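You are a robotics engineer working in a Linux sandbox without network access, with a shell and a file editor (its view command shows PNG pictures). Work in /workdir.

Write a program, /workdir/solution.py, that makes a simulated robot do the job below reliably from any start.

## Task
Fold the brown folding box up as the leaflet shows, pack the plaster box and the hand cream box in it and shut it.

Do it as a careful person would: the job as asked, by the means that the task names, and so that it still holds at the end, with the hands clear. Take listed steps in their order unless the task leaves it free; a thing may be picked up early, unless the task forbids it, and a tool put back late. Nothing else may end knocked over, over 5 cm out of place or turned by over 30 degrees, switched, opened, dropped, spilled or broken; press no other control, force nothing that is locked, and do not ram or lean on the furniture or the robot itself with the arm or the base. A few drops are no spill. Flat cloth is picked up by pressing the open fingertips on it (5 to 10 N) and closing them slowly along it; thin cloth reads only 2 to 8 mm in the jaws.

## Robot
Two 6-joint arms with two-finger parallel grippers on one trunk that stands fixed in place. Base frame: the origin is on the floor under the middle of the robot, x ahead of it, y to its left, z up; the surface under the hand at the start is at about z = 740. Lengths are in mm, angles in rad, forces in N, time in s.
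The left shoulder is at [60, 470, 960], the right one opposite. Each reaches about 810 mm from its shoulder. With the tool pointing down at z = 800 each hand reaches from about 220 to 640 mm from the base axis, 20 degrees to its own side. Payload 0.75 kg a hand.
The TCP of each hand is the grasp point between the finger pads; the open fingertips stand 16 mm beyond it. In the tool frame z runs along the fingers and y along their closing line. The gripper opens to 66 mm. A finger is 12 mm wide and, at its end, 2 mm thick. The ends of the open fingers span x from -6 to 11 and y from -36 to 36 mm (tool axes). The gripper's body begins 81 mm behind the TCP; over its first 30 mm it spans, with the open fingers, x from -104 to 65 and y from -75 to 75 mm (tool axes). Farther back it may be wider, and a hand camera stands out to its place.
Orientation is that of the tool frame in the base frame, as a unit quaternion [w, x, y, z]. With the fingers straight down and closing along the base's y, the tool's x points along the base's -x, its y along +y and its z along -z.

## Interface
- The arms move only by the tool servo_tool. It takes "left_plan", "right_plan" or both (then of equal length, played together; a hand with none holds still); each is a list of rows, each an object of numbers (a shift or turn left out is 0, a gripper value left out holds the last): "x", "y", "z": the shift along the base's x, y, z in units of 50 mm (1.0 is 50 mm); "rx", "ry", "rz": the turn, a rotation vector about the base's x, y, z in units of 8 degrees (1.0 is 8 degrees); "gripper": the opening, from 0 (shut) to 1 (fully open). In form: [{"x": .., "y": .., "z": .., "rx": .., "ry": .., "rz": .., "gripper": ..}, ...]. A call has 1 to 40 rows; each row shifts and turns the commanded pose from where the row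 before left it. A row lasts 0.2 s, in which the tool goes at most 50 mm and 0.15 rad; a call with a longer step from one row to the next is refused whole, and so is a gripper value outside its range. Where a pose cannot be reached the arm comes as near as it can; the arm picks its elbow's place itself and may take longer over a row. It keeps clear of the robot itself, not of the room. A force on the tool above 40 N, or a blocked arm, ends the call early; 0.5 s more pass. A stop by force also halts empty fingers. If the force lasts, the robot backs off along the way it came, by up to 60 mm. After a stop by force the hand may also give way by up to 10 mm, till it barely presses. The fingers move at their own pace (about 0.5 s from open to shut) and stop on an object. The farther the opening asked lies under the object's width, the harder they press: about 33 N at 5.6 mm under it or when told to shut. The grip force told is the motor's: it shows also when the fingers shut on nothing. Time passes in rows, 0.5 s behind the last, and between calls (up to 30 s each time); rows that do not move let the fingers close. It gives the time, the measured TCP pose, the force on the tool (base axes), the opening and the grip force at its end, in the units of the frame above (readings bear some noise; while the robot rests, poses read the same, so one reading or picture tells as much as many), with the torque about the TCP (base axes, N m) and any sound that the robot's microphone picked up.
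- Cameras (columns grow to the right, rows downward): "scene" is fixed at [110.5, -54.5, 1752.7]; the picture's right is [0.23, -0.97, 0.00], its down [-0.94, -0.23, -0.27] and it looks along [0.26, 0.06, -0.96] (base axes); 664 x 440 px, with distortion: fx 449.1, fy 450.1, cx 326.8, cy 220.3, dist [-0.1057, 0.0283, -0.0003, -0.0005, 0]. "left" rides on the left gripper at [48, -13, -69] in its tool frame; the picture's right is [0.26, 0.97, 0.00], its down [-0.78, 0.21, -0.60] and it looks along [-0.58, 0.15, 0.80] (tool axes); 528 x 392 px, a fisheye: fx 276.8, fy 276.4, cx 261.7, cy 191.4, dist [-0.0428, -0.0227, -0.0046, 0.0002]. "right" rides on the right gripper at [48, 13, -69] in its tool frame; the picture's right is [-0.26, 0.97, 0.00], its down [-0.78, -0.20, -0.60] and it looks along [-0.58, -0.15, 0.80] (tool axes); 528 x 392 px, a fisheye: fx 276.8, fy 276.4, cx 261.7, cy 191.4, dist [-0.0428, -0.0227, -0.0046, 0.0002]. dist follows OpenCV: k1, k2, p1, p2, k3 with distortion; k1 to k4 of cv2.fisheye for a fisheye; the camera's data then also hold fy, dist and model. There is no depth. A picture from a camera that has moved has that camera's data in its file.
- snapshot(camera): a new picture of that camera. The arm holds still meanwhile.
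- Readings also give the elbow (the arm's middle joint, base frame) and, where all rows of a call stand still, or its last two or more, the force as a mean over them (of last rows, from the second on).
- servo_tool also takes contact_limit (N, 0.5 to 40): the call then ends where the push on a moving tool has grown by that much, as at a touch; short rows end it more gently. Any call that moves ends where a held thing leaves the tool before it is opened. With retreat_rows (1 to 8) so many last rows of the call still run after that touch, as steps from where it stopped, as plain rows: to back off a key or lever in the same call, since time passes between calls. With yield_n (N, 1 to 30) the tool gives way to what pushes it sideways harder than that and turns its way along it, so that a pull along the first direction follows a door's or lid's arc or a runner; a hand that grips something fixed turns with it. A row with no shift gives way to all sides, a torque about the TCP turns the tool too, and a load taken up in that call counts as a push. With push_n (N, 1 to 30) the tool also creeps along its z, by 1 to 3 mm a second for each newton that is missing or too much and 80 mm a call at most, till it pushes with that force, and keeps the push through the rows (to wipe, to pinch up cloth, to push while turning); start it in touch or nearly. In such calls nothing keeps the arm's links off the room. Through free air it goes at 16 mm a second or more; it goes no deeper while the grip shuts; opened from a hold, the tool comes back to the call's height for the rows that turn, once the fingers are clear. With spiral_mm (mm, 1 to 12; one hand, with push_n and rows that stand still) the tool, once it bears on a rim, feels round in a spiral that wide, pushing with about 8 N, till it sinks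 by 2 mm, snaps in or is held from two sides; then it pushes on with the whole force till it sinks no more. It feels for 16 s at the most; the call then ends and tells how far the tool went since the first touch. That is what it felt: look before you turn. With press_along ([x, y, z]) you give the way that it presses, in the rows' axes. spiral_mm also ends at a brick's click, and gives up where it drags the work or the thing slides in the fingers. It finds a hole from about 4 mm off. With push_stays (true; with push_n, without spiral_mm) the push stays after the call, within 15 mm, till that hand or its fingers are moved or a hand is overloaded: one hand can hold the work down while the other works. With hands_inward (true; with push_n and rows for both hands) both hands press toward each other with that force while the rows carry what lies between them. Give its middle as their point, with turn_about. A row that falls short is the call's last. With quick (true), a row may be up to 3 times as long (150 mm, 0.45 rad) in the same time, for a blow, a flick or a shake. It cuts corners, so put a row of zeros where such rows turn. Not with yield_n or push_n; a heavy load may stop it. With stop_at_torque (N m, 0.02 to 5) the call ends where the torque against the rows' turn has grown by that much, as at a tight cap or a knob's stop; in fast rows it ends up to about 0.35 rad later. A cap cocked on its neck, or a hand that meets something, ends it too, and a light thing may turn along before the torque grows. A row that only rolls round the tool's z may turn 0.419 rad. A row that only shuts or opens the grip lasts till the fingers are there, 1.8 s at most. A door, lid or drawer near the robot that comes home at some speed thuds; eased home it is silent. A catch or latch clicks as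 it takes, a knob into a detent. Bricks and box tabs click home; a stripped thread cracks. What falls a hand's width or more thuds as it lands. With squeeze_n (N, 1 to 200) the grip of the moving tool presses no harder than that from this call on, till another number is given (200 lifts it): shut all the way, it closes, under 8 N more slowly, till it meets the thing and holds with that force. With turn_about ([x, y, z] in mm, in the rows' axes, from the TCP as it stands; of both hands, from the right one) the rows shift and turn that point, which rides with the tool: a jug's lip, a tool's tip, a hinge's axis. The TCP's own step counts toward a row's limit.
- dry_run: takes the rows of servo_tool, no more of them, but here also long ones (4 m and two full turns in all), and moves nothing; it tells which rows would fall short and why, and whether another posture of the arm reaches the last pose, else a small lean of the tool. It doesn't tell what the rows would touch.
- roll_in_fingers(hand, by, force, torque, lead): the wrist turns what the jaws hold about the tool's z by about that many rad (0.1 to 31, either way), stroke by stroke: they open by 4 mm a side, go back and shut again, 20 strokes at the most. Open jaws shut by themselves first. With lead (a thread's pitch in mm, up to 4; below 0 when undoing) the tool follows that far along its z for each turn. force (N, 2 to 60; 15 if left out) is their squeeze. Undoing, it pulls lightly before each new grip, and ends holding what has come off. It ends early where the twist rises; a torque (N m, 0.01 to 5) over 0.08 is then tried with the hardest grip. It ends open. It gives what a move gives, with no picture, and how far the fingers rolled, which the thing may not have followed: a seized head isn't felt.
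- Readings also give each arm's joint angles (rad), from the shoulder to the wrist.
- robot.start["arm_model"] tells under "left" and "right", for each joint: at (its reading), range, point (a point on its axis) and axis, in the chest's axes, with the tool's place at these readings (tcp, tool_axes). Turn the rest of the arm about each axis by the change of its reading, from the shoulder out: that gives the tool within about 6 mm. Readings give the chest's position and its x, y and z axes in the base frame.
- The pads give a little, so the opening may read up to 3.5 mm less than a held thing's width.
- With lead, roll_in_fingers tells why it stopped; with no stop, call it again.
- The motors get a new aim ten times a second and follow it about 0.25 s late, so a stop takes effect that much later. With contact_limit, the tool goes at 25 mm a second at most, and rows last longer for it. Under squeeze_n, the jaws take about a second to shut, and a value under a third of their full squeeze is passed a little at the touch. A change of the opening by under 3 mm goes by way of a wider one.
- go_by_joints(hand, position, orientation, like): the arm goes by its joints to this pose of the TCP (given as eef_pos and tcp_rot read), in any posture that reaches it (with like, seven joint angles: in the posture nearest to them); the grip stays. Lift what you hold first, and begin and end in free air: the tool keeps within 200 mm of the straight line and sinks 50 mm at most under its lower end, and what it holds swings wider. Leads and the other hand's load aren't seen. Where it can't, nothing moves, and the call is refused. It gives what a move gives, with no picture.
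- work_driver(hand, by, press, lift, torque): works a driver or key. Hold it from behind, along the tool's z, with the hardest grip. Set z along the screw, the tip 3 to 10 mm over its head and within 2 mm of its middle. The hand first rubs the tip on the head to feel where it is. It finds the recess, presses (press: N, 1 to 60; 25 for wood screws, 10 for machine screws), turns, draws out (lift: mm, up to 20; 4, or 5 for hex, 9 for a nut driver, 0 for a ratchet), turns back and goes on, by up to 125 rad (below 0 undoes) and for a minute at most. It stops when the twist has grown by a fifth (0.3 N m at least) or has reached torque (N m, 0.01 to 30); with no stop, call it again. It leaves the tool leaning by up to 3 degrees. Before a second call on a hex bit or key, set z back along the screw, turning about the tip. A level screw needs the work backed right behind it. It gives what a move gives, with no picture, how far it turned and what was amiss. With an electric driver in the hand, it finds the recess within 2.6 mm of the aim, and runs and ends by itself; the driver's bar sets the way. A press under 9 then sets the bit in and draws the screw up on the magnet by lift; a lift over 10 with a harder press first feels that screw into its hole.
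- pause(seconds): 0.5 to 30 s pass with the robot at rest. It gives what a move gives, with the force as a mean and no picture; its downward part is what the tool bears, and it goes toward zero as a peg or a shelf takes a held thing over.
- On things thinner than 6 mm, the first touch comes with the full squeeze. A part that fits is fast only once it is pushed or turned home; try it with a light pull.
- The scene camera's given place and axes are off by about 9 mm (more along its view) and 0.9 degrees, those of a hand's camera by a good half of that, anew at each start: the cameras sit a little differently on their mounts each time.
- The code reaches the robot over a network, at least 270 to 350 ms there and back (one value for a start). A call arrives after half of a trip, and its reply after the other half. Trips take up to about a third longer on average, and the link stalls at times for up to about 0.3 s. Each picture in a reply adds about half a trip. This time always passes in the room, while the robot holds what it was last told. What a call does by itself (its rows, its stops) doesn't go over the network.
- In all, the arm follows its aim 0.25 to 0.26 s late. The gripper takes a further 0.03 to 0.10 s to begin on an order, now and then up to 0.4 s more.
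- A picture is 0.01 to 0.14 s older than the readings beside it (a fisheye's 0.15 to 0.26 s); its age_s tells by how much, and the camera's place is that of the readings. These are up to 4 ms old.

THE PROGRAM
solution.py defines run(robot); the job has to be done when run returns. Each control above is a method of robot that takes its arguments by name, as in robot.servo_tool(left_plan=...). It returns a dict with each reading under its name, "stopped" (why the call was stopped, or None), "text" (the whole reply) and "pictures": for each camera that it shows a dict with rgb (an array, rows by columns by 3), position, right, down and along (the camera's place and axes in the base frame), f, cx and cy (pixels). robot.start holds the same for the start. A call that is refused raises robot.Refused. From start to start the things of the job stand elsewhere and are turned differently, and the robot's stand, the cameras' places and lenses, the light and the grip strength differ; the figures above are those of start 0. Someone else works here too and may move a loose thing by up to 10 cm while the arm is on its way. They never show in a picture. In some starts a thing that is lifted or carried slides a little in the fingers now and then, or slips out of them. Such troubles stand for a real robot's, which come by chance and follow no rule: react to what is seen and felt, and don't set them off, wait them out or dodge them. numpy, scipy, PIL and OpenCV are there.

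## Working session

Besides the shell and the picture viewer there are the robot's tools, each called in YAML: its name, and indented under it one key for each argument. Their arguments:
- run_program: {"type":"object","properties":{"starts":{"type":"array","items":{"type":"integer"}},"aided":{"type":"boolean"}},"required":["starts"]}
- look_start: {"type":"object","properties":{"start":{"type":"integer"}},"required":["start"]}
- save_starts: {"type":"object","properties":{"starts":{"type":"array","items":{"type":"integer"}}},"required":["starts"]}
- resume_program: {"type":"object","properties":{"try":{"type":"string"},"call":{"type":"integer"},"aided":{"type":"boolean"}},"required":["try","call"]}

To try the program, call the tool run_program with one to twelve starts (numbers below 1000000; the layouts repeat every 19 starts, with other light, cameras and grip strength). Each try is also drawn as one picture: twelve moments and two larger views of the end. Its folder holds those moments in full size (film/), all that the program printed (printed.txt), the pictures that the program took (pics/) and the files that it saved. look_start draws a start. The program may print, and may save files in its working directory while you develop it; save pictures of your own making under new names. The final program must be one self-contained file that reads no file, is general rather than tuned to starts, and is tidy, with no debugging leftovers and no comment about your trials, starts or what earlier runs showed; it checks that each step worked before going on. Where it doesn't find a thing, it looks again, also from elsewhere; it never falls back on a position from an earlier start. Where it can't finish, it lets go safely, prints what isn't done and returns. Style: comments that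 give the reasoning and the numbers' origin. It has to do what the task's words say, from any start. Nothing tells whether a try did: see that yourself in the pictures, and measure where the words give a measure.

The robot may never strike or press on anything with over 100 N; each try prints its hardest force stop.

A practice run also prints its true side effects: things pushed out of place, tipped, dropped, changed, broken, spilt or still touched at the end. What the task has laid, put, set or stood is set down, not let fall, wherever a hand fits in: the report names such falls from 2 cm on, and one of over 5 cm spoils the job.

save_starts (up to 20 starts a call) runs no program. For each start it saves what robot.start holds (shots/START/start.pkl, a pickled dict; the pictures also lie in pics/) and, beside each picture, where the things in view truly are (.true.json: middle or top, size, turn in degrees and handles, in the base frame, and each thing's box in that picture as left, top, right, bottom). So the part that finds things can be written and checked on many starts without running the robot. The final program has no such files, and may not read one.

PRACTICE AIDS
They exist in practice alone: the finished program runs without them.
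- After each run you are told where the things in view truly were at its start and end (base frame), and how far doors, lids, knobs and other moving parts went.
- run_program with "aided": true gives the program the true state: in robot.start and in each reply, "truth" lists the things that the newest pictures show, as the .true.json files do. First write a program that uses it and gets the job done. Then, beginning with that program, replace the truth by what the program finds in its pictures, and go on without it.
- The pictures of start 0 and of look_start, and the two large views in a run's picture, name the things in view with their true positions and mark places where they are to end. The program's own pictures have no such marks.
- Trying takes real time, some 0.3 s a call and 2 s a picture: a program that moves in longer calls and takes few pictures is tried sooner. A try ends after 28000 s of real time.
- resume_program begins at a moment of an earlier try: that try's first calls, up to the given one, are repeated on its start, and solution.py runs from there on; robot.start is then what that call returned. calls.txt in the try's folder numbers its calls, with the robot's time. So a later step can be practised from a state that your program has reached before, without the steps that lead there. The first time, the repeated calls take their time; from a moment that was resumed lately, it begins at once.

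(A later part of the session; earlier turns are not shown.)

run_program:
  starts: [412,413,414,415,416,417,418,419,420,421,422,423]

```text
start 412: the program ran to its end; ended at 1050 s after 417 calls; force stops 0; side effects: none; picture: runs/098_start412/film.png
truly, at the start (base frame, mm): brown folding box middle [463.0, 143.0, 741.0], turned 22.0 degrees; plaster box middle [507.0, -172.0, 751.0], turned -128.0 degrees; brown folding box inside top [462.0, 144.0, 743.0], turned 22.0 degrees; hand cream box middle [383.0, -90.0, 753.0], turned 152.0 degrees; brown folding box left back ear middle [320.0, 196.0, 741.0], turned to 0.0 degrees (shut 90.0, open 0.0); brown folding box back wall middle [425.0, 239.0, 741.0], turned to -0.0 degrees (shut 90.0, open 0.0); brown folding box left side middle [358.0, 101.0, 741.0], turned to -0.0 degrees (shut 90.0, open 0.0); brown folding box left lid wing middle [292.0, 295.0, 741.0], turned to 0.0 degrees (shut 90.0, open 0.0); brown folding box lid middle [388.0, 330.0, 741.0], turned to 0.0 degrees (shut 90.0, open 0.0); brown folding box left front ear middle [396.0, 6.0, 741.0], turned to -0.0 degrees (shut 90.0, open 0.0); brown folding box right back ear middle [530.0, 280.0, 741.0], turned to 0.0 degrees (shut 90.0, open 0.0); brown folding box right lid wing middle [482.0, 371.0, 741.0], turned to 0.0 degrees (shut 90.0, open 0.0); brown folding box right side middle [568.0, 185.0, 741.0], turned to -0.0 degrees (shut 90.0, open 0.0); brown folding box lid flap middle [353.0, 416.0, 741.0], turned to 0.0 degrees (shut 90.0, open 0.0); brown folding box front wall middle [502.0, 47.0, 741.0], turned to -0.0 degrees (shut 90.0, open 0.0); yellow-taped parcel middle [338.0, -335.0, 761.0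], turned -93.0 degrees
truly, at the end (base frame, mm): brown folding box middle [387.0, 62.0, 741.0], turned 0.0 degrees; brown folding box inside top [387.0, 64.0, 743.0], turned 0.0 degrees; orange-taped parcel middle [338.0, -428.0, 766.0], turned -87.0 degrees; purple-taped parcel middle [338.0, -521.0, 763.0], turned -91.0 degrees; yellow-taped parcel middle [338.0, -335.0, 761.0], turned -93.0 degrees; red-taped parcel middle [338.0, -614.0, 765.0], turned -88.0 degrees; route basket middle [515.0, -520.0, 787.0], turned -90.0 degrees; green face cloth middle [458.0, 633.0, 758.0], its own corners [[379.0, 635.0, 745.0], [461.0, 565.0, 743.0], [606.0, 680.0, 743.0], [356.0, 682.0, 743.0]], 39% lying open; green-taped parcel middle [338.0, -707.0, 768.0], turned -89.0 degrees; brown folding box back wall middle [387.0, 140.0, 768.0], turned to 87.8 degrees (shut 90.0, open 0.0); brown folding box lid middle [387.0, 69.0, 791.0], turned to 94.9 degrees (shut 90.0, open 0.0); brown folding box left lid wing middle [306.0, 66.0, 771.0], turned to 92.4 degrees (shut 90.0, open 0.0)
truly, parts that move: brown folding box left back ear turns from 90 (shut) to 0 (open) degrees: 0 at the start, -70 to 149.1 on the way, 89.5 at the end; brown folding box back wall turns from 90 (shut) to 0 (open) degrees: -0 at the start, -1.7 to 90.5 on the way, 87.8 at the end; brown folding box left side turns from 90 (shut) to 0 (open) degrees: -0 at the start, -0 to 160.5 on the way, 90.1 at the end; brown folding box left lid wing turns from 90 (shut) to 0 (open) degrees: 0 at the start, -0.4 to 156.1 on the way, 92.4 at the end; brown folding box lid turns from 90 (shut) to 0 (open) degrees: 0 at the start, -0.5 to 94.9 on the way, 94.9 at the end; brown folding box left front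 ear turns from 90 (shut) to 0 (open) degrees: -0 at the start, -77 to 150.1 on the way, 89.6 at the end; brown folding box right back ear turns from 90 (shut) to 0 (open) degrees: 0 at the start, -71.7 to 150.9 on the way, 89.5 at the end; brown folding box right lid wing turns from 90 (shut) to 0 (open) degrees: 0 at the start, 0 to 156.3 on the way, 92.6 at the end
The box is folded, packed and shut.

start 413: the program ran to its end; ended at 995 s after 402 calls; force stops 0; side effects: none; picture: runs/098_start413/film.png
truly, at the start (base frame, mm): brown folding box middle [420.0, 68.0, 741.0], turned -14.0 degrees; plaster box middle [548.0, -192.0, 751.0], turned 93.0 degrees; brown folding box inside top [421.0, 70.0, 743.0], turned -14.0 degrees; hand cream box middle [367.0, -225.0, 753.0], turned -145.0 degrees; brown folding box left side middle [310.0, 96.0, 741.0], turned to -0.0 degrees (shut 90.0, open 0.0); brown folding box left back ear middle [336.0, 195.0, 741.0], turned to 0.0 degrees (shut 90.0, open 0.0); brown folding box left front ear middle [286.0, -3.0, 741.0], turned to -0.0 degrees (shut 90.0, open 0.0); brown folding box back wall middle [445.0, 169.0, 741.0], turned to -0.0 degrees (shut 90.0, open 0.0); brown folding box front wall middle [395.0, -32.0, 741.0], turned to -0.0 degrees (shut 90.0, open 0.0); brown folding box wall top middle [388.0, -61.0, 741.0], turned to -0.0 degrees (shut 90.0, open 0.0); yellow-taped parcel middle [388.0, -335.0, 761.0], turned -93.0 degrees; brown folding box inner wall middle [381.0, -89.0, 741.0], turned to -0.0 degrees (shut 90.0, open 0.0); brown folding box right side middle [530.0, 41.0, 741.0], turned to -0.0 degrees (shut 90.0, open 0.0); brown folding box left lid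 wing middle [371.0, 292.0, 741.0], turned to 0.0 degrees (shut 90.0, open 0.0); brown folding box lid middle [469.0, 264.0, 741.0], turned to 0.0 degrees (shut 90.0, open 0.0); brown folding box right back ear middle [555.0, 140.0, 741.0], turned to 0.0 degrees (shut 90.0, open 0.0)
truly, at the end (base frame, mm): brown folding box middle [385.0, 75.0, 741.0], turned 2.0 degrees; brown folding box inside top [385.0, 76.0, 743.0], turned 2.0 degrees; orange-taped parcel middle [388.0, -428.0, 766.0], turned -87.0 degrees; purple-taped parcel middle [388.0, -521.0, 763.0], turned -91.0 degrees; yellow-taped parcel middle [388.0, -335.0, 761.0], turned -93.0 degrees; red-taped parcel middle [388.0, -614.0, 765.0], turned -88.0 degrees; green-taped parcel middle [388.0, -707.0, 768.0], turned -89.0 degrees; route basket middle [565.0, -520.0, 787.0], turned -90.0 degrees; green face cloth middle [508.0, 633.0, 758.0], its own corners [[429.0, 635.0, 745.0], [511.0, 565.0, 743.0], [656.0, 680.0, 743.0], [406.0, 682.0, 743.0]], 39% lying open; brown folding box back wall middle [382.0, 152.0, 768.0], turned to 87.7 degrees (shut 90.0, open 0.0); brown folding box lid middle [385.0, 82.0, 792.0], turned to 94.2 degrees (shut 90.0, open 0.0); brown folding box left side middle [299.0, 71.0, 768.0], turned to 90.1 degrees (shut 90.0, open 0.0)
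truly, parts that move: brown folding box left side turns from 90 (shut) to 0 (open) degrees: -0 at the start, -0 to 160.7 on the way, 90.1 at the end; brown folding box left back ear turns from 90 (shut) to 0 (open) degrees: 0 at the start, -71.5 to 151.2 on the way, 89.5 at the end; brown folding box left front ear turns from 90 (shut) to 0 (open) degrees: -0 at the start, -77.6 to 148.4 on the way, 89.6 at the end; brown folding box back wall turns from 90 (shut) to 0 (open) degrees: -0 at the start, -1.6 to 90.5 on the way, 87.7 at the end; brown folding box front wall turns from 90 (shut) to 0 (open) degrees: -0 at the start, -0 to 90.5 on the way, 89.5 at the end; brown folding box wall top turns from 90 (shut) to 0 (open) degrees: -0 at the start, -0.2 to 97.6 on the way, 92.3 at the end; brown folding box inner wall turns from 90 (shut) to 0 (open) degrees: -0 at the start, -2.5 to 108.5 on the way, 86.9 at the end; brown folding box right side turns from 90 (shut) to 0 (open) degrees: -0 at the start, -0 to 160.2 on the way, 90.2 at the end
The box is folded, packed and shut.

start 414: the program ran to its end; ended at 984 s after 400 calls; force stops 0; side effects: none; picture: runs/098_start414/film.png
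truly, at the start (base frame, mm): brown folding box middle [434.0, 47.0, 741.0], turned -10.0 degrees; plaster box middle [287.0, -292.0, 751.0], turned 76.0 degrees; brown folding box inside top [434.0, 49.0, 743.0], turned -10.0 degrees; hand cream box middle [613.0, -180.0, 753.0], turned 54.0 degrees; brown folding box left side middle [323.0, 67.0, 741.0], turned to -0.0 degrees (shut 90.0, open 0.0); brown folding box left back ear middle [340.0, 168.0, 741.0], turned to 0.0 degrees (shut 90.0, open 0.0); brown folding box left front ear middle [305.0, -34.0, 741.0], turned to -0.0 degrees (shut 90.0, open 0.0); brown folding box back wall middle [452.0, 149.0, 741.0], turned to -0.0 degrees (shut 90.0, open 0.0); brown folding box inner wall middle [406.0, -113.0, 741.0], turned to -0.0 degrees (shut 90.0, open 0.0); brown folding box front wall middle [416.0, -54.0, 741.0], turned to -0.0 degrees (shut 90.0, open 0.0); brown folding box wall top middle [411.0, -84.0, 741.0], turned to -0.0 degrees (shut 90.0, open 0.0); brown folding box left lid wing middle [368.0, 266.0, 741.0], turned to 0.0 degrees (shut 90.0, open 0.0); yellow-taped parcel middle [338.0, -435.0, 761.0], turned -93.0 degrees; brown folding box right side middle [545.0, 28.0, 741.0], turned to -0.0 degrees (shut 90.0, open 0.0); brown folding box lid middle [469.0, 246.0, 741.0], turned to 0.0 degrees (shut 90.0, open 0.0); brown folding box right back ear middle [563.0, 129.0, 741.0], turned to 0.0 degrees (shut 90.0, open 0.0)
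truly, at the end (base frame, mm): brown folding box middle [383.0, 65.0, 741.0], turned 3.0 degrees; brown folding box inside top [383.0, 67.0, 743.0], turned 3.0 degrees; yellow-taped parcel middle [338.0, -435.0, 761.0], turned -93.0 degrees; orange-taped parcel middle [338.0, -528.0, 766.0], turned -87.0 degrees; purple-taped parcel middle [338.0, -621.0, 763.0], turned -91.0 degrees; green face cloth middle [458.0, 533.0, 758.0], its own corners [[379.0, 535.0, 745.0], [461.0, 465.0, 743.0], [606.0, 580.0, 743.0], [356.0, 582.0, 743.0]], 39% lying open; red-taped parcel middle [338.0, -714.0, 765.0], turned -88.0 degrees; route basket middle [515.0, -620.0, 787.0], turned -90.0 degrees; brown folding box back wall middle [379.0, 143.0, 768.0], turned to 87.7 degrees (shut 90.0, open 0.0); brown folding box lid middle [383.0, 72.0, 792.0], turned to 94.2 degrees (shut 90.0, open 0.0); brown folding box left lid wing middle [302.0, 65.0, 772.0], turned to 92.7 degrees (shut 90.0, open 0.0); green-taped parcel middle [338.0, -807.0, 768.0], turned -89.0 degrees
truly, parts that move: brown folding box left side turns from 90 (shut) to 0 (open) degrees: -0 at the start, -0 to 160.6 on the way, 90.1 at the end; brown folding box left back ear turns from 90 (shut) to 0 (open) degrees: 0 at the start, -71.5 to 151.1 on the way, 89.5 at the end; brown folding box left front ear turns from 90 (shut) to 0 (open) degrees: -0 at the start, -77.3 to 149.4 on the way, 89.6 at the end; brown folding box back wall turns from 90 (shut) to 0 (open) degrees: -0 at the start, -1.7 to 90.5 on the way, 87.7 at the end; brown folding box inner wall turns from 90 (shut) to 0 (open) degrees: -0 at the start, -0.8 to 109.1 on the way, 84.4 at the end; brown folding box front wall turns from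 90 (shut) to 0 (open) degrees: -0 at the start, -0.1 to 90.5 on the way, 89.5 at the end; brown folding box wall top turns from 90 (shut) to 0 (open) degrees: -0 at the start, -0.2 to 97.5 on the way, 94.8 at the end; brown folding box left lid wing turns from 90 (shut) to 0 (open) degrees: 0 at the start, -0.3 to 155.8 on the way, 92.7 at the end
The box is folded, packed and shut.

start 415: the program ran to its end; ended at 997 s after 390 calls; force stops 0; side effects: none; picture: runs/098_start415/film.png
truly, at the start (base frame, mm): brown folding box middle [362.0, 34.0, 741.0], turned 5.0 degrees; plaster box middle [445.0, -274.0, 751.0], turned 85.0 degrees; brown folding box inside top [362.0, 36.0, 743.0], turned 5.0 degrees; hand cream box middle [326.0, -396.0, 753.0], turned -168.0 degrees; yellow-taped parcel middle [338.0, -485.0, 761.0], turned -93.0 degrees; brown folding box left side middle [249.0, 25.0, 741.0], turned to -0.0 degrees (shut 90.0, open 0.0); brown folding box left front ear middle [258.0, -77.0, 741.0], turned to -0.0 degrees (shut 90.0, open 0.0); brown folding box left back ear middle [241.0, 127.0, 741.0], turned to 0.0 degrees (shut 90.0, open 0.0); brown folding box front wall middle [370.0, -69.0, 741.0], turned to -0.0 degrees (shut 90.0, open 0.0); brown folding box back wall middle [354.0, 137.0, 741.0], turned to -0.0 degrees (shut 90.0, open 0.0); orange-taped parcel middle [338.0, -578.0, 766.0], turned -87.0 degrees; brown folding box wall top middle [373.0, -99.0, 741.0], turned to -0.0 degrees (shut 90.0, open 0.0); brown folding box inner wall middle [375.0, -128.0, 741.0], turned to -0.0 degrees (shut 90.0, open 0.0); brown folding box right side middle [475.0, 43.0, 741.0], turned to -0.0 degrees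 (shut 90.0, open 0.0); brown folding box left lid wing middle [244.0, 230.0, 741.0], turned to 0.0 degrees (shut 90.0, open 0.0); brown folding box right front ear middle [483.0, -59.0, 741.0], turned to -0.0 degrees (shut 90.0, open 0.0)
truly, at the end (base frame, mm): brown folding box middle [386.0, 64.0, 741.0], turned 0.0 degrees; brown folding box inside top [386.0, 65.0, 743.0], turned 0.0 degrees; yellow-taped parcel middle [338.0, -485.0, 761.0], turned -93.0 degrees; orange-taped parcel middle [338.0, -578.0, 766.0], turned -87.0 degrees; green face cloth middle [458.0, 483.0, 758.0], its own corners [[379.0, 485.0, 745.0], [461.0, 415.0, 743.0], [606.0, 530.0, 743.0], [356.0, 532.0, 743.0]], 39% lying open; purple-taped parcel middle [338.0, -671.0, 763.0], turned -91.0 degrees; brown folding box back wall middle [386.0, 141.0, 768.0], turned to 87.7 degrees (shut 90.0, open 0.0); route basket middle [515.0, -670.0, 787.0], turned -90.0 degrees; red-taped parcel middle [338.0, -764.0, 765.0], turned -88.0 degrees; brown folding box lid middle [386.0, 71.0, 793.0], turned to 93.8 degrees (shut 90.0, open 0.0); brown folding box left lid wing middle [305.0, 68.0, 772.0], turned to 92.2 degrees (shut 90.0, open 0.0)
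truly, parts that move: brown folding box left side turns from 90 (shut) to 0 (open) degrees: -0 at the start, -0 to 160.4 on the way, 89.6 at the end; brown folding box left front ear turns from 90 (shut) to 0 (open) degrees: -0 at the start, -76.5 to 148.2 on the way, 89.6 at the end; brown folding box left back ear turns from 90 (shut) to 0 (open) degrees: 0 at the start, -70 to 152.6 on the way, 89.5 at the end; brown folding box front wall turns from 90 (shut) to 0 (open) degrees: -0 at the start, -0 to 90.5 on the way, 89.5 at the end; brown folding box back wall turns from 90 (shut) to 0 (open) degrees: -0 at the start, -1.7 to 90.5 on the way, 87.7 at the end; brown folding box wall top turns from 90 (shut) to 0 (open) degrees: -0 at the start, -0.2 to 97.9 on the way, 82.4 at the end; brown folding box inner wall turns from 90 (shut) to 0 (open) degrees: -0 at the start, -2.8 to 107 on the way, 96.8 at the end; brown folding box right side turns from 90 (shut) to 0 (open) degrees: -0 at the start, -0 to 160.2 on the way, 89.6 at the end
The box is folded, packed and shut.

start 416: the program ran to its end; ended at 972 s after 402 calls; force stops 0; side effects: none; picture: runs/098_start416/film.png
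truly, at the start (base frame, mm): brown folding box middle [354.0, 75.0, 741.0], turned -8.0 degrees; plaster box middle [633.0, -130.0, 751.0], turned 8.0 degrees; brown folding box inside top [354.0, 77.0, 743.0], turned -8.0 degrees; hand cream box middle [405.0, -208.0, 753.0], turned 169.0 degrees; brown folding box back wall middle [368.0, 178.0, 741.0], turned to -0.0 degrees (shut 90.0, open 0.0); brown folding box left side middle [242.0, 91.0, 741.0], turned to -0.0 degrees (shut 90.0, open 0.0); brown folding box left back ear middle [256.0, 192.0, 741.0], turned to 0.0 degrees (shut 90.0, open 0.0); brown folding box right side middle [466.0, 60.0, 741.0], turned to -0.0 degrees (shut 90.0, open 0.0); brown folding box right back ear middle [480.0, 161.0, 741.0], turned to 0.0 degrees (shut 90.0, open 0.0); brown folding box front wall middle [340.0, -27.0, 741.0], turned to -0.0 degrees (shut 90.0, open 0.0); brown folding box lid middle [382.0, 275.0, 741.0], turned to 0.0 degrees (shut 90.0, open 0.0); brown folding box left lid wing middle [281.0, 292.0, 741.0], turned to 0.0 degrees (shut 90.0, open 0.0); brown folding box left front ear middle [228.0, -11.0, 741.0], turned to -0.0 degrees (shut 90.0, open 0.0); brown folding box wall top middle [336.0, -57.0, 741.0], turned to -0.0 degrees (shut 90.0, open 0.0); brown folding box right lid wing middle [483.0, 264.0, 741.0], turned to 0.0 degrees (shut 90.0, open 0.0); brown folding box right front ear middle [452.0, -42.0, 741.0], turned to -0.0 degrees (shut 90.0, open 0.0)
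truly, at the end (base frame, mm): brown folding box middle [391.0, 78.0, 741.0], turned 0.0 degrees; brown folding box inside top [391.0, 79.0, 743.0], turned 0.0 degrees; yellow-taped parcel middle [338.0, -435.0, 761.0], turned -93.0 degrees; orange-taped parcel middle [338.0, -528.0, 766.0], turned -87.0 degrees; purple-taped parcel middle [338.0, -621.0, 763.0], turned -91.0 degrees; green face cloth middle [458.0, 533.0, 758.0], its own corners [[379.0, 535.0, 745.0], [461.0, 465.0, 743.0], [606.0, 580.0, 743.0], [356.0, 582.0, 743.0]], 39% lying open; red-taped parcel middle [338.0, -714.0, 765.0], turned -88.0 degrees; route basket middle [515.0, -620.0, 787.0], turned -90.0 degrees; brown folding box back wall middle [391.0, 155.0, 768.0], turned to 87.7 degrees (shut 90.0, open 0.0); brown folding box lid middle [391.0, 85.0, 792.0], turned to 94.1 degrees (shut 90.0, open 0.0); brown folding box left side middle [304.0, 77.0, 768.0], turned to 90.0 degrees (shut 90.0, open 0.0); green-taped parcel middle [338.0, -807.0, 768.0], turned -89.0 degrees
truly, parts that move: brown folding box back wall turns from 90 (shut) to 0 (open) degrees: -0 at the start, -1.7 to 90.5 on the way, 87.7 at the end; brown folding box left side turns from 90 (shut) to 0 (open) degrees: -0 at the start, -0 to 160.2 on the way, 90 at the end; brown folding box left back ear turns from 90 (shut) to 0 (open) degrees: 0 at the start, -69.3 to 150.8 on the way, 89.5 at the end; brown folding box right side turns from 90 (shut) to 0 (open) degrees: -0 at the start, -0 to 160.4 on the way, 90.2 at the end; brown folding box right back ear turns from 90 (shut) to 0 (open) degrees: 0 at the start, -72.1 to 150.5 on the way, 89.5 at the end; brown folding box front wall turns from 90 (shut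) to 0 (open) degrees: -0 at the start, -0.1 to 90.5 on the way, 89.5 at the end; brown folding box lid turns from 90 (shut) to 0 (open) degrees: 0 at the start, -0.6 to 94.1 on the way, 94.1 at the end; brown folding box left lid wing turns from 90 (shut) to 0 (open) degrees: 0 at the start, -0.3 to 155.1 on the way, 92 at the end
The box is folded, packed and shut.

start 417: the program ran to its end; ended at 1057 s after 426 calls; force stops 0; side effects: none; picture: runs/098_start417/film.png
truly, at the start (base frame, mm): brown folding box middle [392.0, 78.0, 741.0], turned 32.0 degrees; plaster box middle [475.0, -170.0, 751.0], turned 173.0 degrees; brown folding box inside top [391.0, 80.0, 743.0], turned 32.0 degrees; hand cream box middle [366.0, -270.0, 753.0], turned 68.0 degrees; brown folding box left front ear middle [350.0, -68.0, 741.0], turned to -0.0 degrees (shut 90.0, open 0.0); brown folding box inner wall middle [478.0, -60.0, 741.0], turned to -0.0 degrees (shut 90.0, open 0.0); yellow-taped parcel middle [338.0, -435.0, 761.0], turned -93.0 degrees; brown folding box back wall middle [338.0, 166.0, 741.0], turned to -0.0 degrees (shut 90.0, open 0.0); brown folding box wall top middle [462.0, -35.0, 741.0], turned to -0.0 degrees (shut 90.0, open 0.0); brown folding box left back ear middle [242.0, 106.0, 741.0], turned to 0.0 degrees (shut 90.0, open 0.0); brown folding box front wall middle [446.0, -10.0, 741.0], turned to -0.0 degrees (shut 90.0, open 0.0); brown folding box left side middle [296.0, 19.0, 741.0], turned to -0.0 degrees (shut 90.0, open 0.0); brown folding box lid middle [286.0, 250.0, 741.0], turned to -0.0 degrees (shut 90.0, open 0.0); brown folding box left lid wing middle [198.0, 199.0, 741.0], turned to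 0.0 degrees (shut 90.0, open 0.0); brown folding box right back ear middle [434.0, 225.0, 741.0], turned to 0.0 degrees (shut 90.0, open 0.0); brown folding box right side middle [488.0, 138.0, 741.0], turned to -0.0 degrees (shut 90.0, open 0.0)
truly, at the end (base frame, mm): brown folding box middle [376.0, 66.0, 741.0], turned 3.0 degrees; brown folding box inside top [376.0, 68.0, 743.0], turned 3.0 degrees; yellow-taped parcel middle [338.0, -435.0, 761.0], turned -93.0 degrees; orange-taped parcel middle [338.0, -528.0, 766.0], turned -87.0 degrees; purple-taped parcel middle [338.0, -621.0, 763.0], turned -91.0 degrees; green face cloth middle [458.0, 533.0, 758.0], its own corners [[379.0, 536.0, 745.0], [461.0, 465.0, 743.0], [606.0, 580.0, 743.0], [356.0, 582.0, 743.0]], 39% lying open; red-taped parcel middle [338.0, -714.0, 765.0], turned -88.0 degrees; route basket middle [515.0, -620.0, 787.0], turned -90.0 degrees; brown folding box back wall middle [372.0, 144.0, 768.0], turned to 87.7 degrees (shut 90.0, open 0.0); brown folding box lid middle [375.0, 73.0, 792.0], turned to 94.3 degrees (shut 90.0, open 0.0); green-taped parcel middle [338.0, -807.0, 768.0], turned -89.0 degrees; brown folding box left lid wing middle [294.0, 67.0, 772.0], turned to 92.4 degrees (shut 90.0, open 0.0)
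truly, parts that move: brown folding box left front ear turns from 90 (shut) to 0 (open) degrees: -0 at the start, -77.5 to 148 on the way, 89.6 at the end; brown folding box inner wall turns from 90 (shut) to 0 (open) degrees: -0 at the start, -2.8 to 108.1 on the way, 84.8 at the end; brown folding box back wall turns from 90 (shut) to 0 (open) degrees: -0 at the start, -1.6 to 90.5 on the way, 87.7 at the end; brown folding box wall top turns from 90 (shut) to 0 (open) degrees: -0 at the start, -0 to 97.7 on the way, 94.4 at the end; brown folding box left back ear turns from 90 (shut) to 0 (open) degrees: 0 at the start, -71.4 to 150.1 on the way, 89.5 at the end; brown folding box front wall turns from 90 (shut) to 0 (open) degrees: -0 at the start, -0 to 90.5 on the way, 89.5 at the end; brown folding box left side turns from 90 (shut) to 0 (open) degrees: -0 at the start, -0 to 160.7 on the way, 90.3 at the end; brown folding box lid turns from 90 (shut) to 0 (open) degrees: -0 at the start, -0.5 to 94.3 on the way, 94.3 at the end
The box is folded, packed and shut.

start 418: the program ran to its end; ended at 1029 s after 407 calls; force stops 0; side effects: none; picture: runs/098_start418/film.png
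truly, at the start (base frame, mm): brown folding box middle [420.0, 70.0, 741.0], turned 11.0 degrees; plaster box middle [569.0, -234.0, 751.0], turned 138.0 degrees; brown folding box inside top [420.0, 72.0, 743.0], turned 11.0 degrees; hand cream box middle [347.0, -199.0, 753.0], turned -101.0 degrees; brown folding box left front ear middle [329.0, -52.0, 741.0], turned to -0.0 degrees (shut 90.0, open 0.0); brown folding box inner wall middle [452.0, -89.0, 741.0], turned to -0.0 degrees (shut 90.0, open 0.0); brown folding box wall top middle [446.0, -60.0, 741.0], turned to -0.0 degrees (shut 90.0, open 0.0); brown folding box left back ear middle [290.0, 149.0, 741.0], turned to 0.0 degrees (shut 90.0, open 0.0); brown folding box front wall middle [440.0, -31.0, 741.0], turned to -0.0 degrees (shut 90.0, open 0.0); brown folding box left side middle [309.0, 48.0, 741.0], turned to -0.0 degrees (shut 90.0, open 0.0); brown folding box back wall middle [400.0, 172.0, 741.0], turned to -0.0 degrees (shut 90.0, open 0.0); brown folding box left lid wing middle [280.0, 251.0, 741.0], turned to 0.0 degrees (shut 90.0, open 0.0); brown folding box lid middle [381.0, 268.0, 741.0], turned to 0.0 degrees (shut 90.0, open 0.0); yellow-taped parcel middle [338.0, -435.0, 761.0], turned -93.0 degrees; brown folding box right front ear middle [551.0, -8.0, 741.0], turned to -0.0 degrees (shut 90.0, open 0.0); brown folding box right back ear middle [511.0, 193.0, 741.0], turned to 0.0 degrees (shut 90.0, open 0.0)
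truly, at the end (base frame, mm): brown folding box middle [391.0, 76.0, 741.0], turned 3.0 degrees; brown folding box inside top [391.0, 78.0, 743.0], turned 3.0 degrees; yellow-taped parcel middle [338.0, -435.0, 761.0], turned -93.0 degrees; orange-taped parcel middle [338.0, -528.0, 766.0], turned -87.0 degrees; green face cloth middle [458.0, 533.0, 758.0], its own corners [[379.0, 535.0, 745.0], [461.0, 465.0, 743.0], [606.0, 580.0, 743.0], [356.0, 582.0, 743.0]], 39% lying open; purple-taped parcel middle [338.0, -621.0, 763.0], turned -91.0 degrees; red-taped parcel middle [338.0, -714.0, 765.0], turned -88.0 degrees; route basket middle [515.0, -620.0, 787.0], turned -90.0 degrees; brown folding box back wall middle [387.0, 154.0, 768.0], turned to 87.7 degrees (shut 90.0, open 0.0); brown folding box lid middle [391.0, 83.0, 792.0], turned to 94.1 degrees (shut 90.0, open 0.0); brown folding box left lid wing middle [310.0, 76.0, 772.0], turned to 92.8 degrees (shut 90.0, open 0.0); brown folding box left side middle [305.0, 71.0, 768.0], turned to 90.0 degrees (shut 90.0, open 0.0); green-taped parcel middle [338.0, -807.0, 768.0], turned -89.0 degrees
truly, parts that move: brown folding box left front ear turns from 90 (shut) to 0 (open) degrees: -0 at the start, -76.4 to 148.9 on the way, 89.6 at the end; brown folding box inner wall turns from 90 (shut) to 0 (open) degrees: -0 at the start, -1.6 to 108.7 on the way, 87.9 at the end; brown folding box wall top turns from 90 (shut) to 0 (open) degrees: -0 at the start, -0.8 to 97.5 on the way, 91.3 at the end; brown folding box left back ear turns from 90 (shut) to 0 (open) degrees: 0 at the start, -69.9 to 148.8 on the way, 89.5 at the end; brown folding box front wall turns from 90 (shut) to 0 (open) degrees: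 -0 at the start, -0 to 90.5 on the way, 89.5 at the end; brown folding box left side turns from 90 (shut) to 0 (open) degrees: -0 at the start, -0 to 160.3 on the way, 90 at the end; brown folding box back wall turns from 90 (shut) to 0 (open) degrees: -0 at the start, -1.7 to 90.5 on the way, 87.7 at the end; brown folding box left lid wing turns from 90 (shut) to 0 (open) degrees: 0 at the start, 0 to 156.2 on the way, 92.8 at the end
The box is folded, packed and shut.

start 419: the program ran to its end; ended at 1018 s after 423 calls; force stops 0; side effects: none; picture: runs/098_start419/film.png
truly, at the start (base frame, mm): brown folding box middle [395.0, 142.0, 741.0], turned -1.0 degrees; plaster box middle [509.0, -233.0, 751.0], turned -142.0 degrees; brown folding box inside top [395.0, 143.0, 743.0], turned -1.0 degrees; hand cream box middle [315.0, -154.0, 753.0], turned -117.0 degrees; brown folding box front wall middle [393.0, 38.0, 741.0], turned to -0.0 degrees (shut 90.0, open 0.0); brown folding box left front ear middle [280.0, 41.0, 741.0], turned to -0.0 degrees (shut 90.0, open 0.0); brown folding box wall top middle [393.0, 8.0, 741.0], turned to -0.0 degrees (shut 90.0, open 0.0); brown folding box left side middle [282.0, 144.0, 741.0], turned to -0.0 degrees (shut 90.0, open 0.0); brown folding box inner wall middle [392.0, -21.0, 741.0], turned to -0.0 degrees (shut 90.0, open 0.0); brown folding box right front ear middle [506.0, 37.0, 741.0], turned to -0.0 degrees (shut 90.0, open 0.0); yellow-taped parcel middle [338.0, -385.0, 761.0], turned -93.0 degrees; brown folding box back wall middle [397.0, 245.0, 741.0], turned to -0.0 degrees (shut 90.0, open 0.0); brown folding box right side middle [508.0, 140.0, 741.0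], turned to -0.0 degrees (shut 90.0, open 0.0); brown folding box left back ear middle [284.0, 246.0, 741.0], turned to 0.0 degrees (shut 90.0, open 0.0); brown folding box right back ear middle [510.0, 242.0, 741.0], turned to 0.0 degrees (shut 90.0, open 0.0); brown folding box lid middle [399.0, 343.0, 741.0], turned to 0.0 degrees (shut 90.0, open 0.0)
truly, at the end (base frame, mm): brown folding box middle [380.0, 74.0, 741.0], turned 3.0 degrees; brown folding box inside top [379.0, 75.0, 743.0], turned 3.0 degrees; orange-taped parcel middle [338.0, -478.0, 766.0], turned -87.0 degrees; yellow-taped parcel middle [338.0, -385.0, 761.0], turned -93.0 degrees; purple-taped parcel middle [338.0, -571.0, 763.0], turned -91.0 degrees; green face cloth middle [458.0, 583.0, 758.0], its own corners [[379.0, 586.0, 745.0], [461.0, 515.0, 743.0], [606.0, 630.0, 743.0], [356.0, 632.0, 743.0]], 39% lying open; red-taped parcel middle [338.0, -664.0, 765.0], turned -88.0 degrees; route basket middle [515.0, -570.0, 787.0], turned -90.0 degrees; brown folding box back wall middle [375.0, 151.0, 768.0], turned to 87.7 degrees (shut 90.0, open 0.0); green-taped parcel middle [338.0, -757.0, 768.0], turned -89.0 degrees; brown folding box lid middle [379.0, 81.0, 792.0], turned to 94.1 degrees (shut 90.0, open 0.0); brown folding box left lid wing middle [298.0, 73.0, 772.0], turned to 92.8 degrees (shut 90.0, open 0.0); brown folding box left side middle [293.0, 68.0, 768.0], turned to 90.0 degrees (shut 90.0, open 0.0)
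truly, parts that move: brown folding box front wall turns from 90 (shut) to 0 (open) degrees: -0 at the start, -0 to 90.5 on the way, 89.5 at the end; brown folding box left front ear turns from 90 (shut) to 0 (open) degrees: -0 at the start, -77.6 to 151.4 on the way, 89.6 at the end; brown folding box wall top turns from 90 (shut) to 0 (open) degrees: -0 at the start, -0.6 to 97.6 on the way, 85.4 at the end; brown folding box left side turns from 90 (shut) to 0 (open) degrees: -0 at the start, -0 to 160.7 on the way, 90 at the end; brown folding box inner wall turns from 90 (shut) to 0 (open) degrees: -0 at the start, -2.5 to 109.4 on the way, 93.8 at the end; brown folding box right front ear turns from 90 (shut) to 0 (open) degrees: -0 at the start, -76.8 to 150.8 on the way, 89.6 at the end; brown folding box back wall turns from 90 (shut) to 0 (open) degrees: -0 at the start, -1.8 to 90.5 on the way, 87.7 at the end; brown folding box right side turns from 90 (shut) to 0 (open) degrees: -0 at the start, -0 to 160.5 on the way, 90.1 at the end
Trying to fold the near wing in: the box does not look as it should.
The box is folded, packed and shut.

start 420: the program ran to its end; ended at 1006 s after 396 calls; force stops 0; side effects: none; picture: runs/098_start420/film.png
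truly, at the start (base frame, mm): brown folding box middle [440.0, -8.0, 741.0], turned 11.0 degrees; plaster box middle [527.0, -322.0, 751.0], turned 170.0 degrees; brown folding box inside top [440.0, -6.0, 743.0], turned 11.0 degrees; hand cream box middle [338.0, -326.0, 753.0], turned 142.0 degrees; brown folding box left side middle [329.0, -30.0, 741.0], turned to -0.0 degrees (shut 90.0, open 0.0); brown folding box left back ear middle [309.0, 70.0, 741.0], turned to 0.0 degrees (shut 90.0, open 0.0); brown folding box back wall middle [420.0, 94.0, 741.0], turned to -0.0 degrees (shut 90.0, open 0.0); brown folding box left lid wing middle [299.0, 172.0, 741.0], turned to 0.0 degrees (shut 90.0, open 0.0); brown folding box left front ear middle [350.0, -131.0, 741.0], turned to -0.0 degrees (shut 90.0, open 0.0); brown folding box lid middle [400.0, 190.0, 741.0], turned to 0.0 degrees (shut 90.0, open 0.0); brown folding box front wall middle [461.0, -109.0, 741.0], turned to -0.0 degrees (shut 90.0, open 0.0); brown folding box right back ear middle [531.0, 115.0, 741.0], turned to 0.0 degrees (shut 90.0, open 0.0); brown folding box right side middle [551.0, 15.0, 741.0], turned to -0.0 degrees (shut 90.0, open 0.0); brown folding box wall top middle [467.0, -138.0, 741.0], turned to -0.0 degrees (shut 90.0, open 0.0); brown folding box inner wall middle [473.0, -167.0, 741.0], turned to -0.0 degrees (shut 90.0, open 0.0); brown folding box right lid wing middle [500.0, 213.0, 741.0], turned to 0.0 degrees (shut 90.0, open 0.0)
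truly, at the end (base frame, mm): brown folding box middle [390.0, 78.0, 741.0], turned 3.0 degrees; brown folding box inside top [390.0, 80.0, 743.0], turned 3.0 degrees; yellow-taped parcel middle [338.0, -535.0, 761.0], turned -93.0 degrees; green face cloth middle [457.0, 435.0, 758.0], its own corners [[378.0, 433.0, 745.0], [453.0, 346.0, 743.0], [607.0, 481.0, 743.0], [352.0, 496.0, 743.0]], 42% lying open; orange-taped parcel middle [338.0, -628.0, 766.0], turned -87.0 degrees; purple-taped parcel middle [338.0, -721.0, 763.0], turned -91.0 degrees; brown folding box back wall middle [386.0, 156.0, 768.0], turned to 87.7 degrees (shut 90.0, open 0.0); brown folding box lid middle [390.0, 85.0, 792.0], turned to 94.0 degrees (shut 90.0, open 0.0); route basket middle [515.0, -720.0, 787.0], turned -90.0 degrees; brown folding box left side middle [304.0, 74.0, 768.0], turned to 90.2 degrees (shut 90.0, open 0.0)
truly, parts that move: brown folding box left side turns from 90 (shut) to 0 (open) degrees: -0 at the start, -0 to 160.5 on the way, 90.2 at the end; brown folding box left back ear turns from 90 (shut) to 0 (open) degrees: 0 at the start, -71.2 to 149 on the way, 89.5 at the end; brown folding box back wall turns from 90 (shut) to 0 (open) degrees: -0 at the start, -4.8 to 90.5 on the way, 87.7 at the end; brown folding box left lid wing turns from 90 (shut) to 0 (open) degrees: 0 at the start, -0.4 to 156.1 on the way, 92.7 at the end; brown folding box left front ear turns from 90 (shut) to 0 (open) degrees: -0 at the start, -77.1 to 150.1 on the way, 89.6 at the end; brown folding box lid turns from 90 (shut) to 0 (open) degrees: 0 at the start, -3.2 to 94 on the way, 94 at the end; brown folding box front wall turns from 90 (shut) to 0 (open) degrees: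 -0 at the start, -0.1 to 90.6 on the way, 89.5 at the end; brown folding box right back ear turns from 90 (shut) to 0 (open) degrees: 0 at the start, -72.1 to 151.6 on the way, 89.5 at the end
The box is folded, packed and shut.

start 421: the program ran to its end; ended at 1009 s after 411 calls; force stops 0; side effects: none; picture: runs/098_start421/film.png
truly, at the start (base frame, mm): brown folding box middle [420.0, 142.0, 741.0], turned -2.0 degrees; plaster box middle [514.0, -264.0, 751.0], turned -161.0 degrees; brown folding box inside top [420.0, 143.0, 743.0], turned -2.0 degrees; hand cream box middle [370.0, -257.0, 753.0], turned 52.0 degrees; brown folding box left front ear middle [304.0, 42.0, 741.0], turned to -0.0 degrees (shut 90.0, open 0.0); brown folding box left side middle [307.0, 145.0, 741.0], turned to -0.0 degrees (shut 90.0, open 0.0); brown folding box front wall middle [417.0, 38.0, 741.0], turned to -0.0 degrees (shut 90.0, open 0.0); brown folding box wall top middle [416.0, 9.0, 741.0], turned to -0.0 degrees (shut 90.0, open 0.0); brown folding box inner wall middle [416.0, -21.0, 741.0], turned to -0.0 degrees (shut 90.0, open 0.0); brown folding box left back ear middle [310.0, 247.0, 741.0], turned to 0.0 degrees (shut 90.0, open 0.0); yellow-taped parcel middle [338.0, -385.0, 761.0], turned -93.0 degrees; brown folding box back wall middle [423.0, 245.0, 741.0], turned to -0.0 degrees (shut 90.0, open 0.0); brown folding box right front ear middle [530.0, 36.0, 741.0], turned to -0.0 degrees (shut 90.0, open 0.0); brown folding box right side middle [533.0, 138.0, 741.0], turned to -0.0 degrees (shut 90.0, open 0.0); brown folding box right back ear middle [536.0, 241.0, 741.0], turned to 0.0 degrees (shut 90.0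, open 0.0); brown folding box left lid wing middle [324.0, 349.0, 741.0], turned to 0.0 degrees (shut 90.0, open 0.0)
truly, at the end (base frame, mm): brown folding box middle [382.0, 68.0, 741.0], turned 3.0 degrees; brown folding box inside top [382.0, 70.0, 743.0], turned 3.0 degrees; orange-taped parcel middle [338.0, -478.0, 766.0], turned -87.0 degrees; yellow-taped parcel middle [338.0, -385.0, 761.0], turned -93.0 degrees; purple-taped parcel middle [338.0, -571.0, 763.0], turned -91.0 degrees; green face cloth middle [458.0, 583.0, 758.0], its own corners [[379.0, 585.0, 745.0], [461.0, 515.0, 743.0], [606.0, 630.0, 743.0], [356.0, 632.0, 743.0]], 39% lying open; red-taped parcel middle [338.0, -664.0, 765.0], turned -88.0 degrees; route basket middle [515.0, -570.0, 787.0], turned -90.0 degrees; brown folding box back wall middle [378.0, 146.0, 768.0], turned to 87.8 degrees (shut 90.0, open 0.0); green-taped parcel middle [338.0, -757.0, 768.0], turned -89.0 degrees; brown folding box lid middle [382.0, 75.0, 791.0], turned to 94.6 degrees (shut 90.0, open 0.0); brown folding box left lid wing middle [300.0, 69.0, 771.0], turned to 91.9 degrees (shut 90.0, open 0.0)
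truly, parts that move: brown folding box left front ear turns from 90 (shut) to 0 (open) degrees: -0 at the start, -77.8 to 151 on the way, 89.6 at the end; brown folding box left side turns from 90 (shut) to 0 (open) degrees: -0 at the start, -0 to 160.7 on the way, 90 at the end; brown folding box front wall turns from 90 (shut) to 0 (open) degrees: -0 at the start, -0 to 90.5 on the way, 89.5 at the end; brown folding box wall top turns from 90 (shut) to 0 (open) degrees: -0 at the start, -0.1 to 97.7 on the way, 94.8 at the end; brown folding box inner wall turns from 90 (shut) to 0 (open) degrees: -0 at the start, -3 to 108.4 on the way, 84.4 at the end; brown folding box left back ear turns from 90 (shut) to 0 (open) degrees: 0 at the start, -71.4 to 150.3 on the way, 89.5 at the end; brown folding box back wall turns from 90 (shut) to 0 (open) degrees: -0 at the start, -1.6 to 90.5 on the way, 87.8 at the end; brown folding box right front ear turns from 90 (shut) to 0 (open) degrees: -0 at the start, -77 to 150.1 on the way, 89.6 at the end
The box is folded, packed and shut.

start 422: the program ran to its end; ended at 1016 s after 411 calls; force stops 1, the hardest at 40 N; side effects: none; picture: runs/098_start422/film.png
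truly, at the start (base frame, mm): brown folding box middle [434.0, 161.0, 741.0], turned 12.0 degrees; plaster box middle [495.0, -186.0, 751.0], turned 42.0 degrees; brown folding box inside top [434.0, 163.0, 743.0], turned 12.0 degrees; hand cream box middle [325.0, -140.0, 753.0], turned -122.0 degrees; green-taped parcel middle [338.0, -707.0, 768.0], turned -89.0 degrees; red-taped parcel middle [338.0, -614.0, 765.0], turned -88.0 degrees; brown folding box back wall middle [412.0, 262.0, 741.0], turned to -0.0 degrees (shut 90.0, open 0.0); brown folding box left back ear middle [302.0, 237.0, 741.0], turned to 0.0 degrees (shut 90.0, open 0.0); purple-taped parcel middle [338.0, -521.0, 763.0], turned -91.0 degrees; brown folding box left side middle [323.0, 137.0, 741.0], turned to -0.0 degrees (shut 90.0, open 0.0); brown folding box lid middle [391.0, 358.0, 741.0], turned to 0.0 degrees (shut 90.0, open 0.0); brown folding box right back ear middle [523.0, 285.0, 741.0], turned to 0.0 degrees (shut 90.0, open 0.0); brown folding box left lid wing middle [291.0, 339.0, 741.0], turned to 0.0 degrees (shut 90.0, open 0.0); brown folding box right side middle [545.0, 185.0, 741.0], turned to -0.0 degrees (shut 90.0, open 0.0); brown folding box right lid wing middle [490.0, 383.0, 741.0], turned to 0.0 degrees (shut 90.0, open 0.0); brown folding box front wall middle [456.0, 60.0, 741.0], turned to -0.0 degrees (shut 90.0, open 0.0)
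truly, at the end (base frame, mm): brown folding box middle [375.0, 78.0, 741.0], turned 2.0 degrees; brown folding box inside top [375.0, 79.0, 743.0], turned 2.0 degrees; orange-taped parcel middle [338.0, -428.0, 766.0], turned -87.0 degrees; purple-taped parcel middle [338.0, -521.0, 763.0], turned -91.0 degrees; yellow-taped parcel middle [338.0, -335.0, 761.0], turned -93.0 degrees; red-taped parcel middle [338.0, -614.0, 765.0], turned -88.0 degrees; route basket middle [515.0, -520.0, 787.0], turned -90.0 degrees; green face cloth middle [458.0, 633.0, 758.0], its own corners [[379.0, 635.0, 745.0], [461.0, 565.0, 743.0], [606.0, 680.0, 743.0], [356.0, 682.0, 743.0]], 39% lying open; green-taped parcel middle [338.0, -707.0, 768.0], turned -89.0 degrees; brown folding box back wall middle [371.0, 155.0, 768.0], turned to 87.7 degrees (shut 90.0, open 0.0); brown folding box lid middle [374.0, 85.0, 793.0], turned to 93.8 degrees (shut 90.0, open 0.0); brown folding box left lid wing middle [293.0, 79.0, 772.0], turned to 92.4 degrees (shut 90.0, open 0.0); brown folding box left side middle [288.0, 74.0, 768.0], turned to 89.6 degrees (shut 90.0, open 0.0)
truly, parts that move: brown folding box back wall turns from 90 (shut) to 0 (open) degrees: -0 at the start, -1.6 to 90.5 on the way, 87.7 at the end; brown folding box left back ear turns from 90 (shut) to 0 (open) degrees: 0 at the start, -70.1 to 146.8 on the way, 89.5 at the end; brown folding box left side turns from 90 (shut) to 0 (open) degrees: -0 at the start, -0 to 160.4 on the way, 89.6 at the end; brown folding box lid turns from 90 (shut) to 0 (open) degrees: 0 at the start, -0.5 to 93.8 on the way, 93.8 at the end; brown folding box right back ear turns from 90 (shut) to 0 (open) degrees: 0 at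 the start, -72.7 to 150.4 on the way, 89.5 at the end; brown folding box left lid wing turns from 90 (shut) to 0 (open) degrees: 0 at the start, 0 to 155.9 on the way, 92.4 at the end; brown folding box right side turns from 90 (shut) to 0 (open) degrees: -0 at the start, -0 to 160.6 on the way, 90 at the end; brown folding box right lid wing turns from 90 (shut) to 0 (open) degrees: 0 at the start, -0.3 to 155.8 on the way, 92.4 at the end
The box is folded, packed and shut.

start 423: the program ran to its end; ended at 1107 s after 446 calls; force stops 0; side effects: none; picture: runs/098_start423/film.png
truly, at the start (base frame, mm): brown folding box middle [391.0, 131.0, 741.0], turned 18.0 degrees; plaster box middle [535.0, -159.0, 751.0], turned 93.0 degrees; brown folding box inside top [390.0, 133.0, 743.0], turned 18.0 degrees; hand cream box middle [371.0, -178.0, 753.0], turned 66.0 degrees; brown folding box inner wall middle [440.0, -23.0, 741.0], turned to -0.0 degrees (shut 90.0, open 0.0); yellow-taped parcel middle [338.0, -335.0, 761.0], turned -93.0 degrees; brown folding box wall top middle [431.0, 5.0, 741.0], turned to -0.0 degrees (shut 90.0, open 0.0); brown folding box left front ear middle [314.0, -1.0, 741.0], turned to -0.0 degrees (shut 90.0, open 0.0); brown folding box front wall middle [422.0, 33.0, 741.0], turned to -0.0 degrees (shut 90.0, open 0.0); brown folding box left side middle [283.0, 97.0, 741.0], turned to -0.0 degrees (shut 90.0, open 0.0); brown folding box left back ear middle [252.0, 195.0, 741.0], turned to 0.0 degrees (shut 90.0, open 0.0); brown folding box back wall middle [359.0, 230.0, 741.0], turned to -0.0 degrees (shut 90.0, open 0.0); brown folding box left lid wing middle [231.0, 295.0, 741.0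], turned to 0.0 degrees (shut 90.0, open 0.0); orange-taped parcel middle [338.0, -428.0, 766.0], turned -87.0 degrees; brown folding box lid middle [330.0, 323.0, 741.0], turned to 0.0 degrees (shut 90.0, open 0.0); brown folding box right front ear middle [530.0, 68.0, 741.0], turned to -0.0 degrees (shut 90.0, open 0.0)
truly, at the end (base frame, mm): brown folding box middle [391.0, 71.0, 741.0], turned 1.0 degrees; brown folding box inside top [390.0, 73.0, 743.0], turned 1.0 degrees; orange-taped parcel middle [338.0, -428.0, 766.0], turned -87.0 degrees; purple-taped parcel middle [338.0, -521.0, 763.0], turned -91.0 degrees; yellow-taped parcel middle [338.0, -335.0, 761.0], turned -93.0 degrees; red-taped parcel middle [338.0, -614.0, 765.0], turned -88.0 degrees; route basket middle [515.0, -520.0, 787.0], turned -90.0 degrees; green face cloth middle [458.0, 633.0, 758.0], its own corners [[379.0, 635.0, 745.0], [461.0, 565.0, 743.0], [606.0, 680.0, 743.0], [356.0, 682.0, 743.0]], 39% lying open; green-taped parcel middle [338.0, -707.0, 768.0], turned -89.0 degrees; brown folding box back wall middle [389.0, 149.0, 768.0], turned to 87.7 degrees (shut 90.0, open 0.0); brown folding box lid middle [390.0, 79.0, 792.0], turned to 94.0 degrees (shut 90.0, open 0.0); brown folding box left lid wing middle [308.0, 74.0, 772.0], turned to 90.0 degrees (shut 90.0, open 0.0); brown folding box left side middle [304.0, 69.0, 768.0], turned to 90.4 degrees (shut 90.0, open 0.0)
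truly, parts that move: brown folding box inner wall turns from 90 (shut) to 0 (open) degrees: -0 at the start, -2.6 to 108.8 on the way, 97.2 at the end; brown folding box wall top turns from 90 (shut) to 0 (open) degrees: -0 at the start, -0 to 97.8 on the way, 81.9 at the end; brown folding box left front ear turns from 90 (shut) to 0 (open) degrees: -0 at the start, -77.7 to 149.6 on the way, 89.6 at the end; brown folding box front wall turns from 90 (shut) to 0 (open) degrees: -0 at the start, -0 to 90.6 on the way, 89.5 at the end; brown folding box left side turns from 90 (shut) to 0 (open) degrees: -0 at the start, -0 to 160.7 on the way, 90.4 at the end; brown folding box left back ear turns from 90 (shut) to 0 (open) degrees: 0 at the start, -71.4 to 150.9 on the way, 89.5 at the end; brown folding box back wall turns from 90 (shut) to 0 (open) degrees: -0 at the start, -1.8 to 90.5 on the way, 87.7 at the end; brown folding box left lid wing turns from 90 (shut) to 0 (open) degrees: 0 at the start, 0 to 155.9 on the way, 90 at the end
Trying to pack the hand cream box: stopped in row 5 (left hand): the arm was blocked (hand on the other arm); the commanded pose is now the measured one.
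The box is folded, packed and shut.
```

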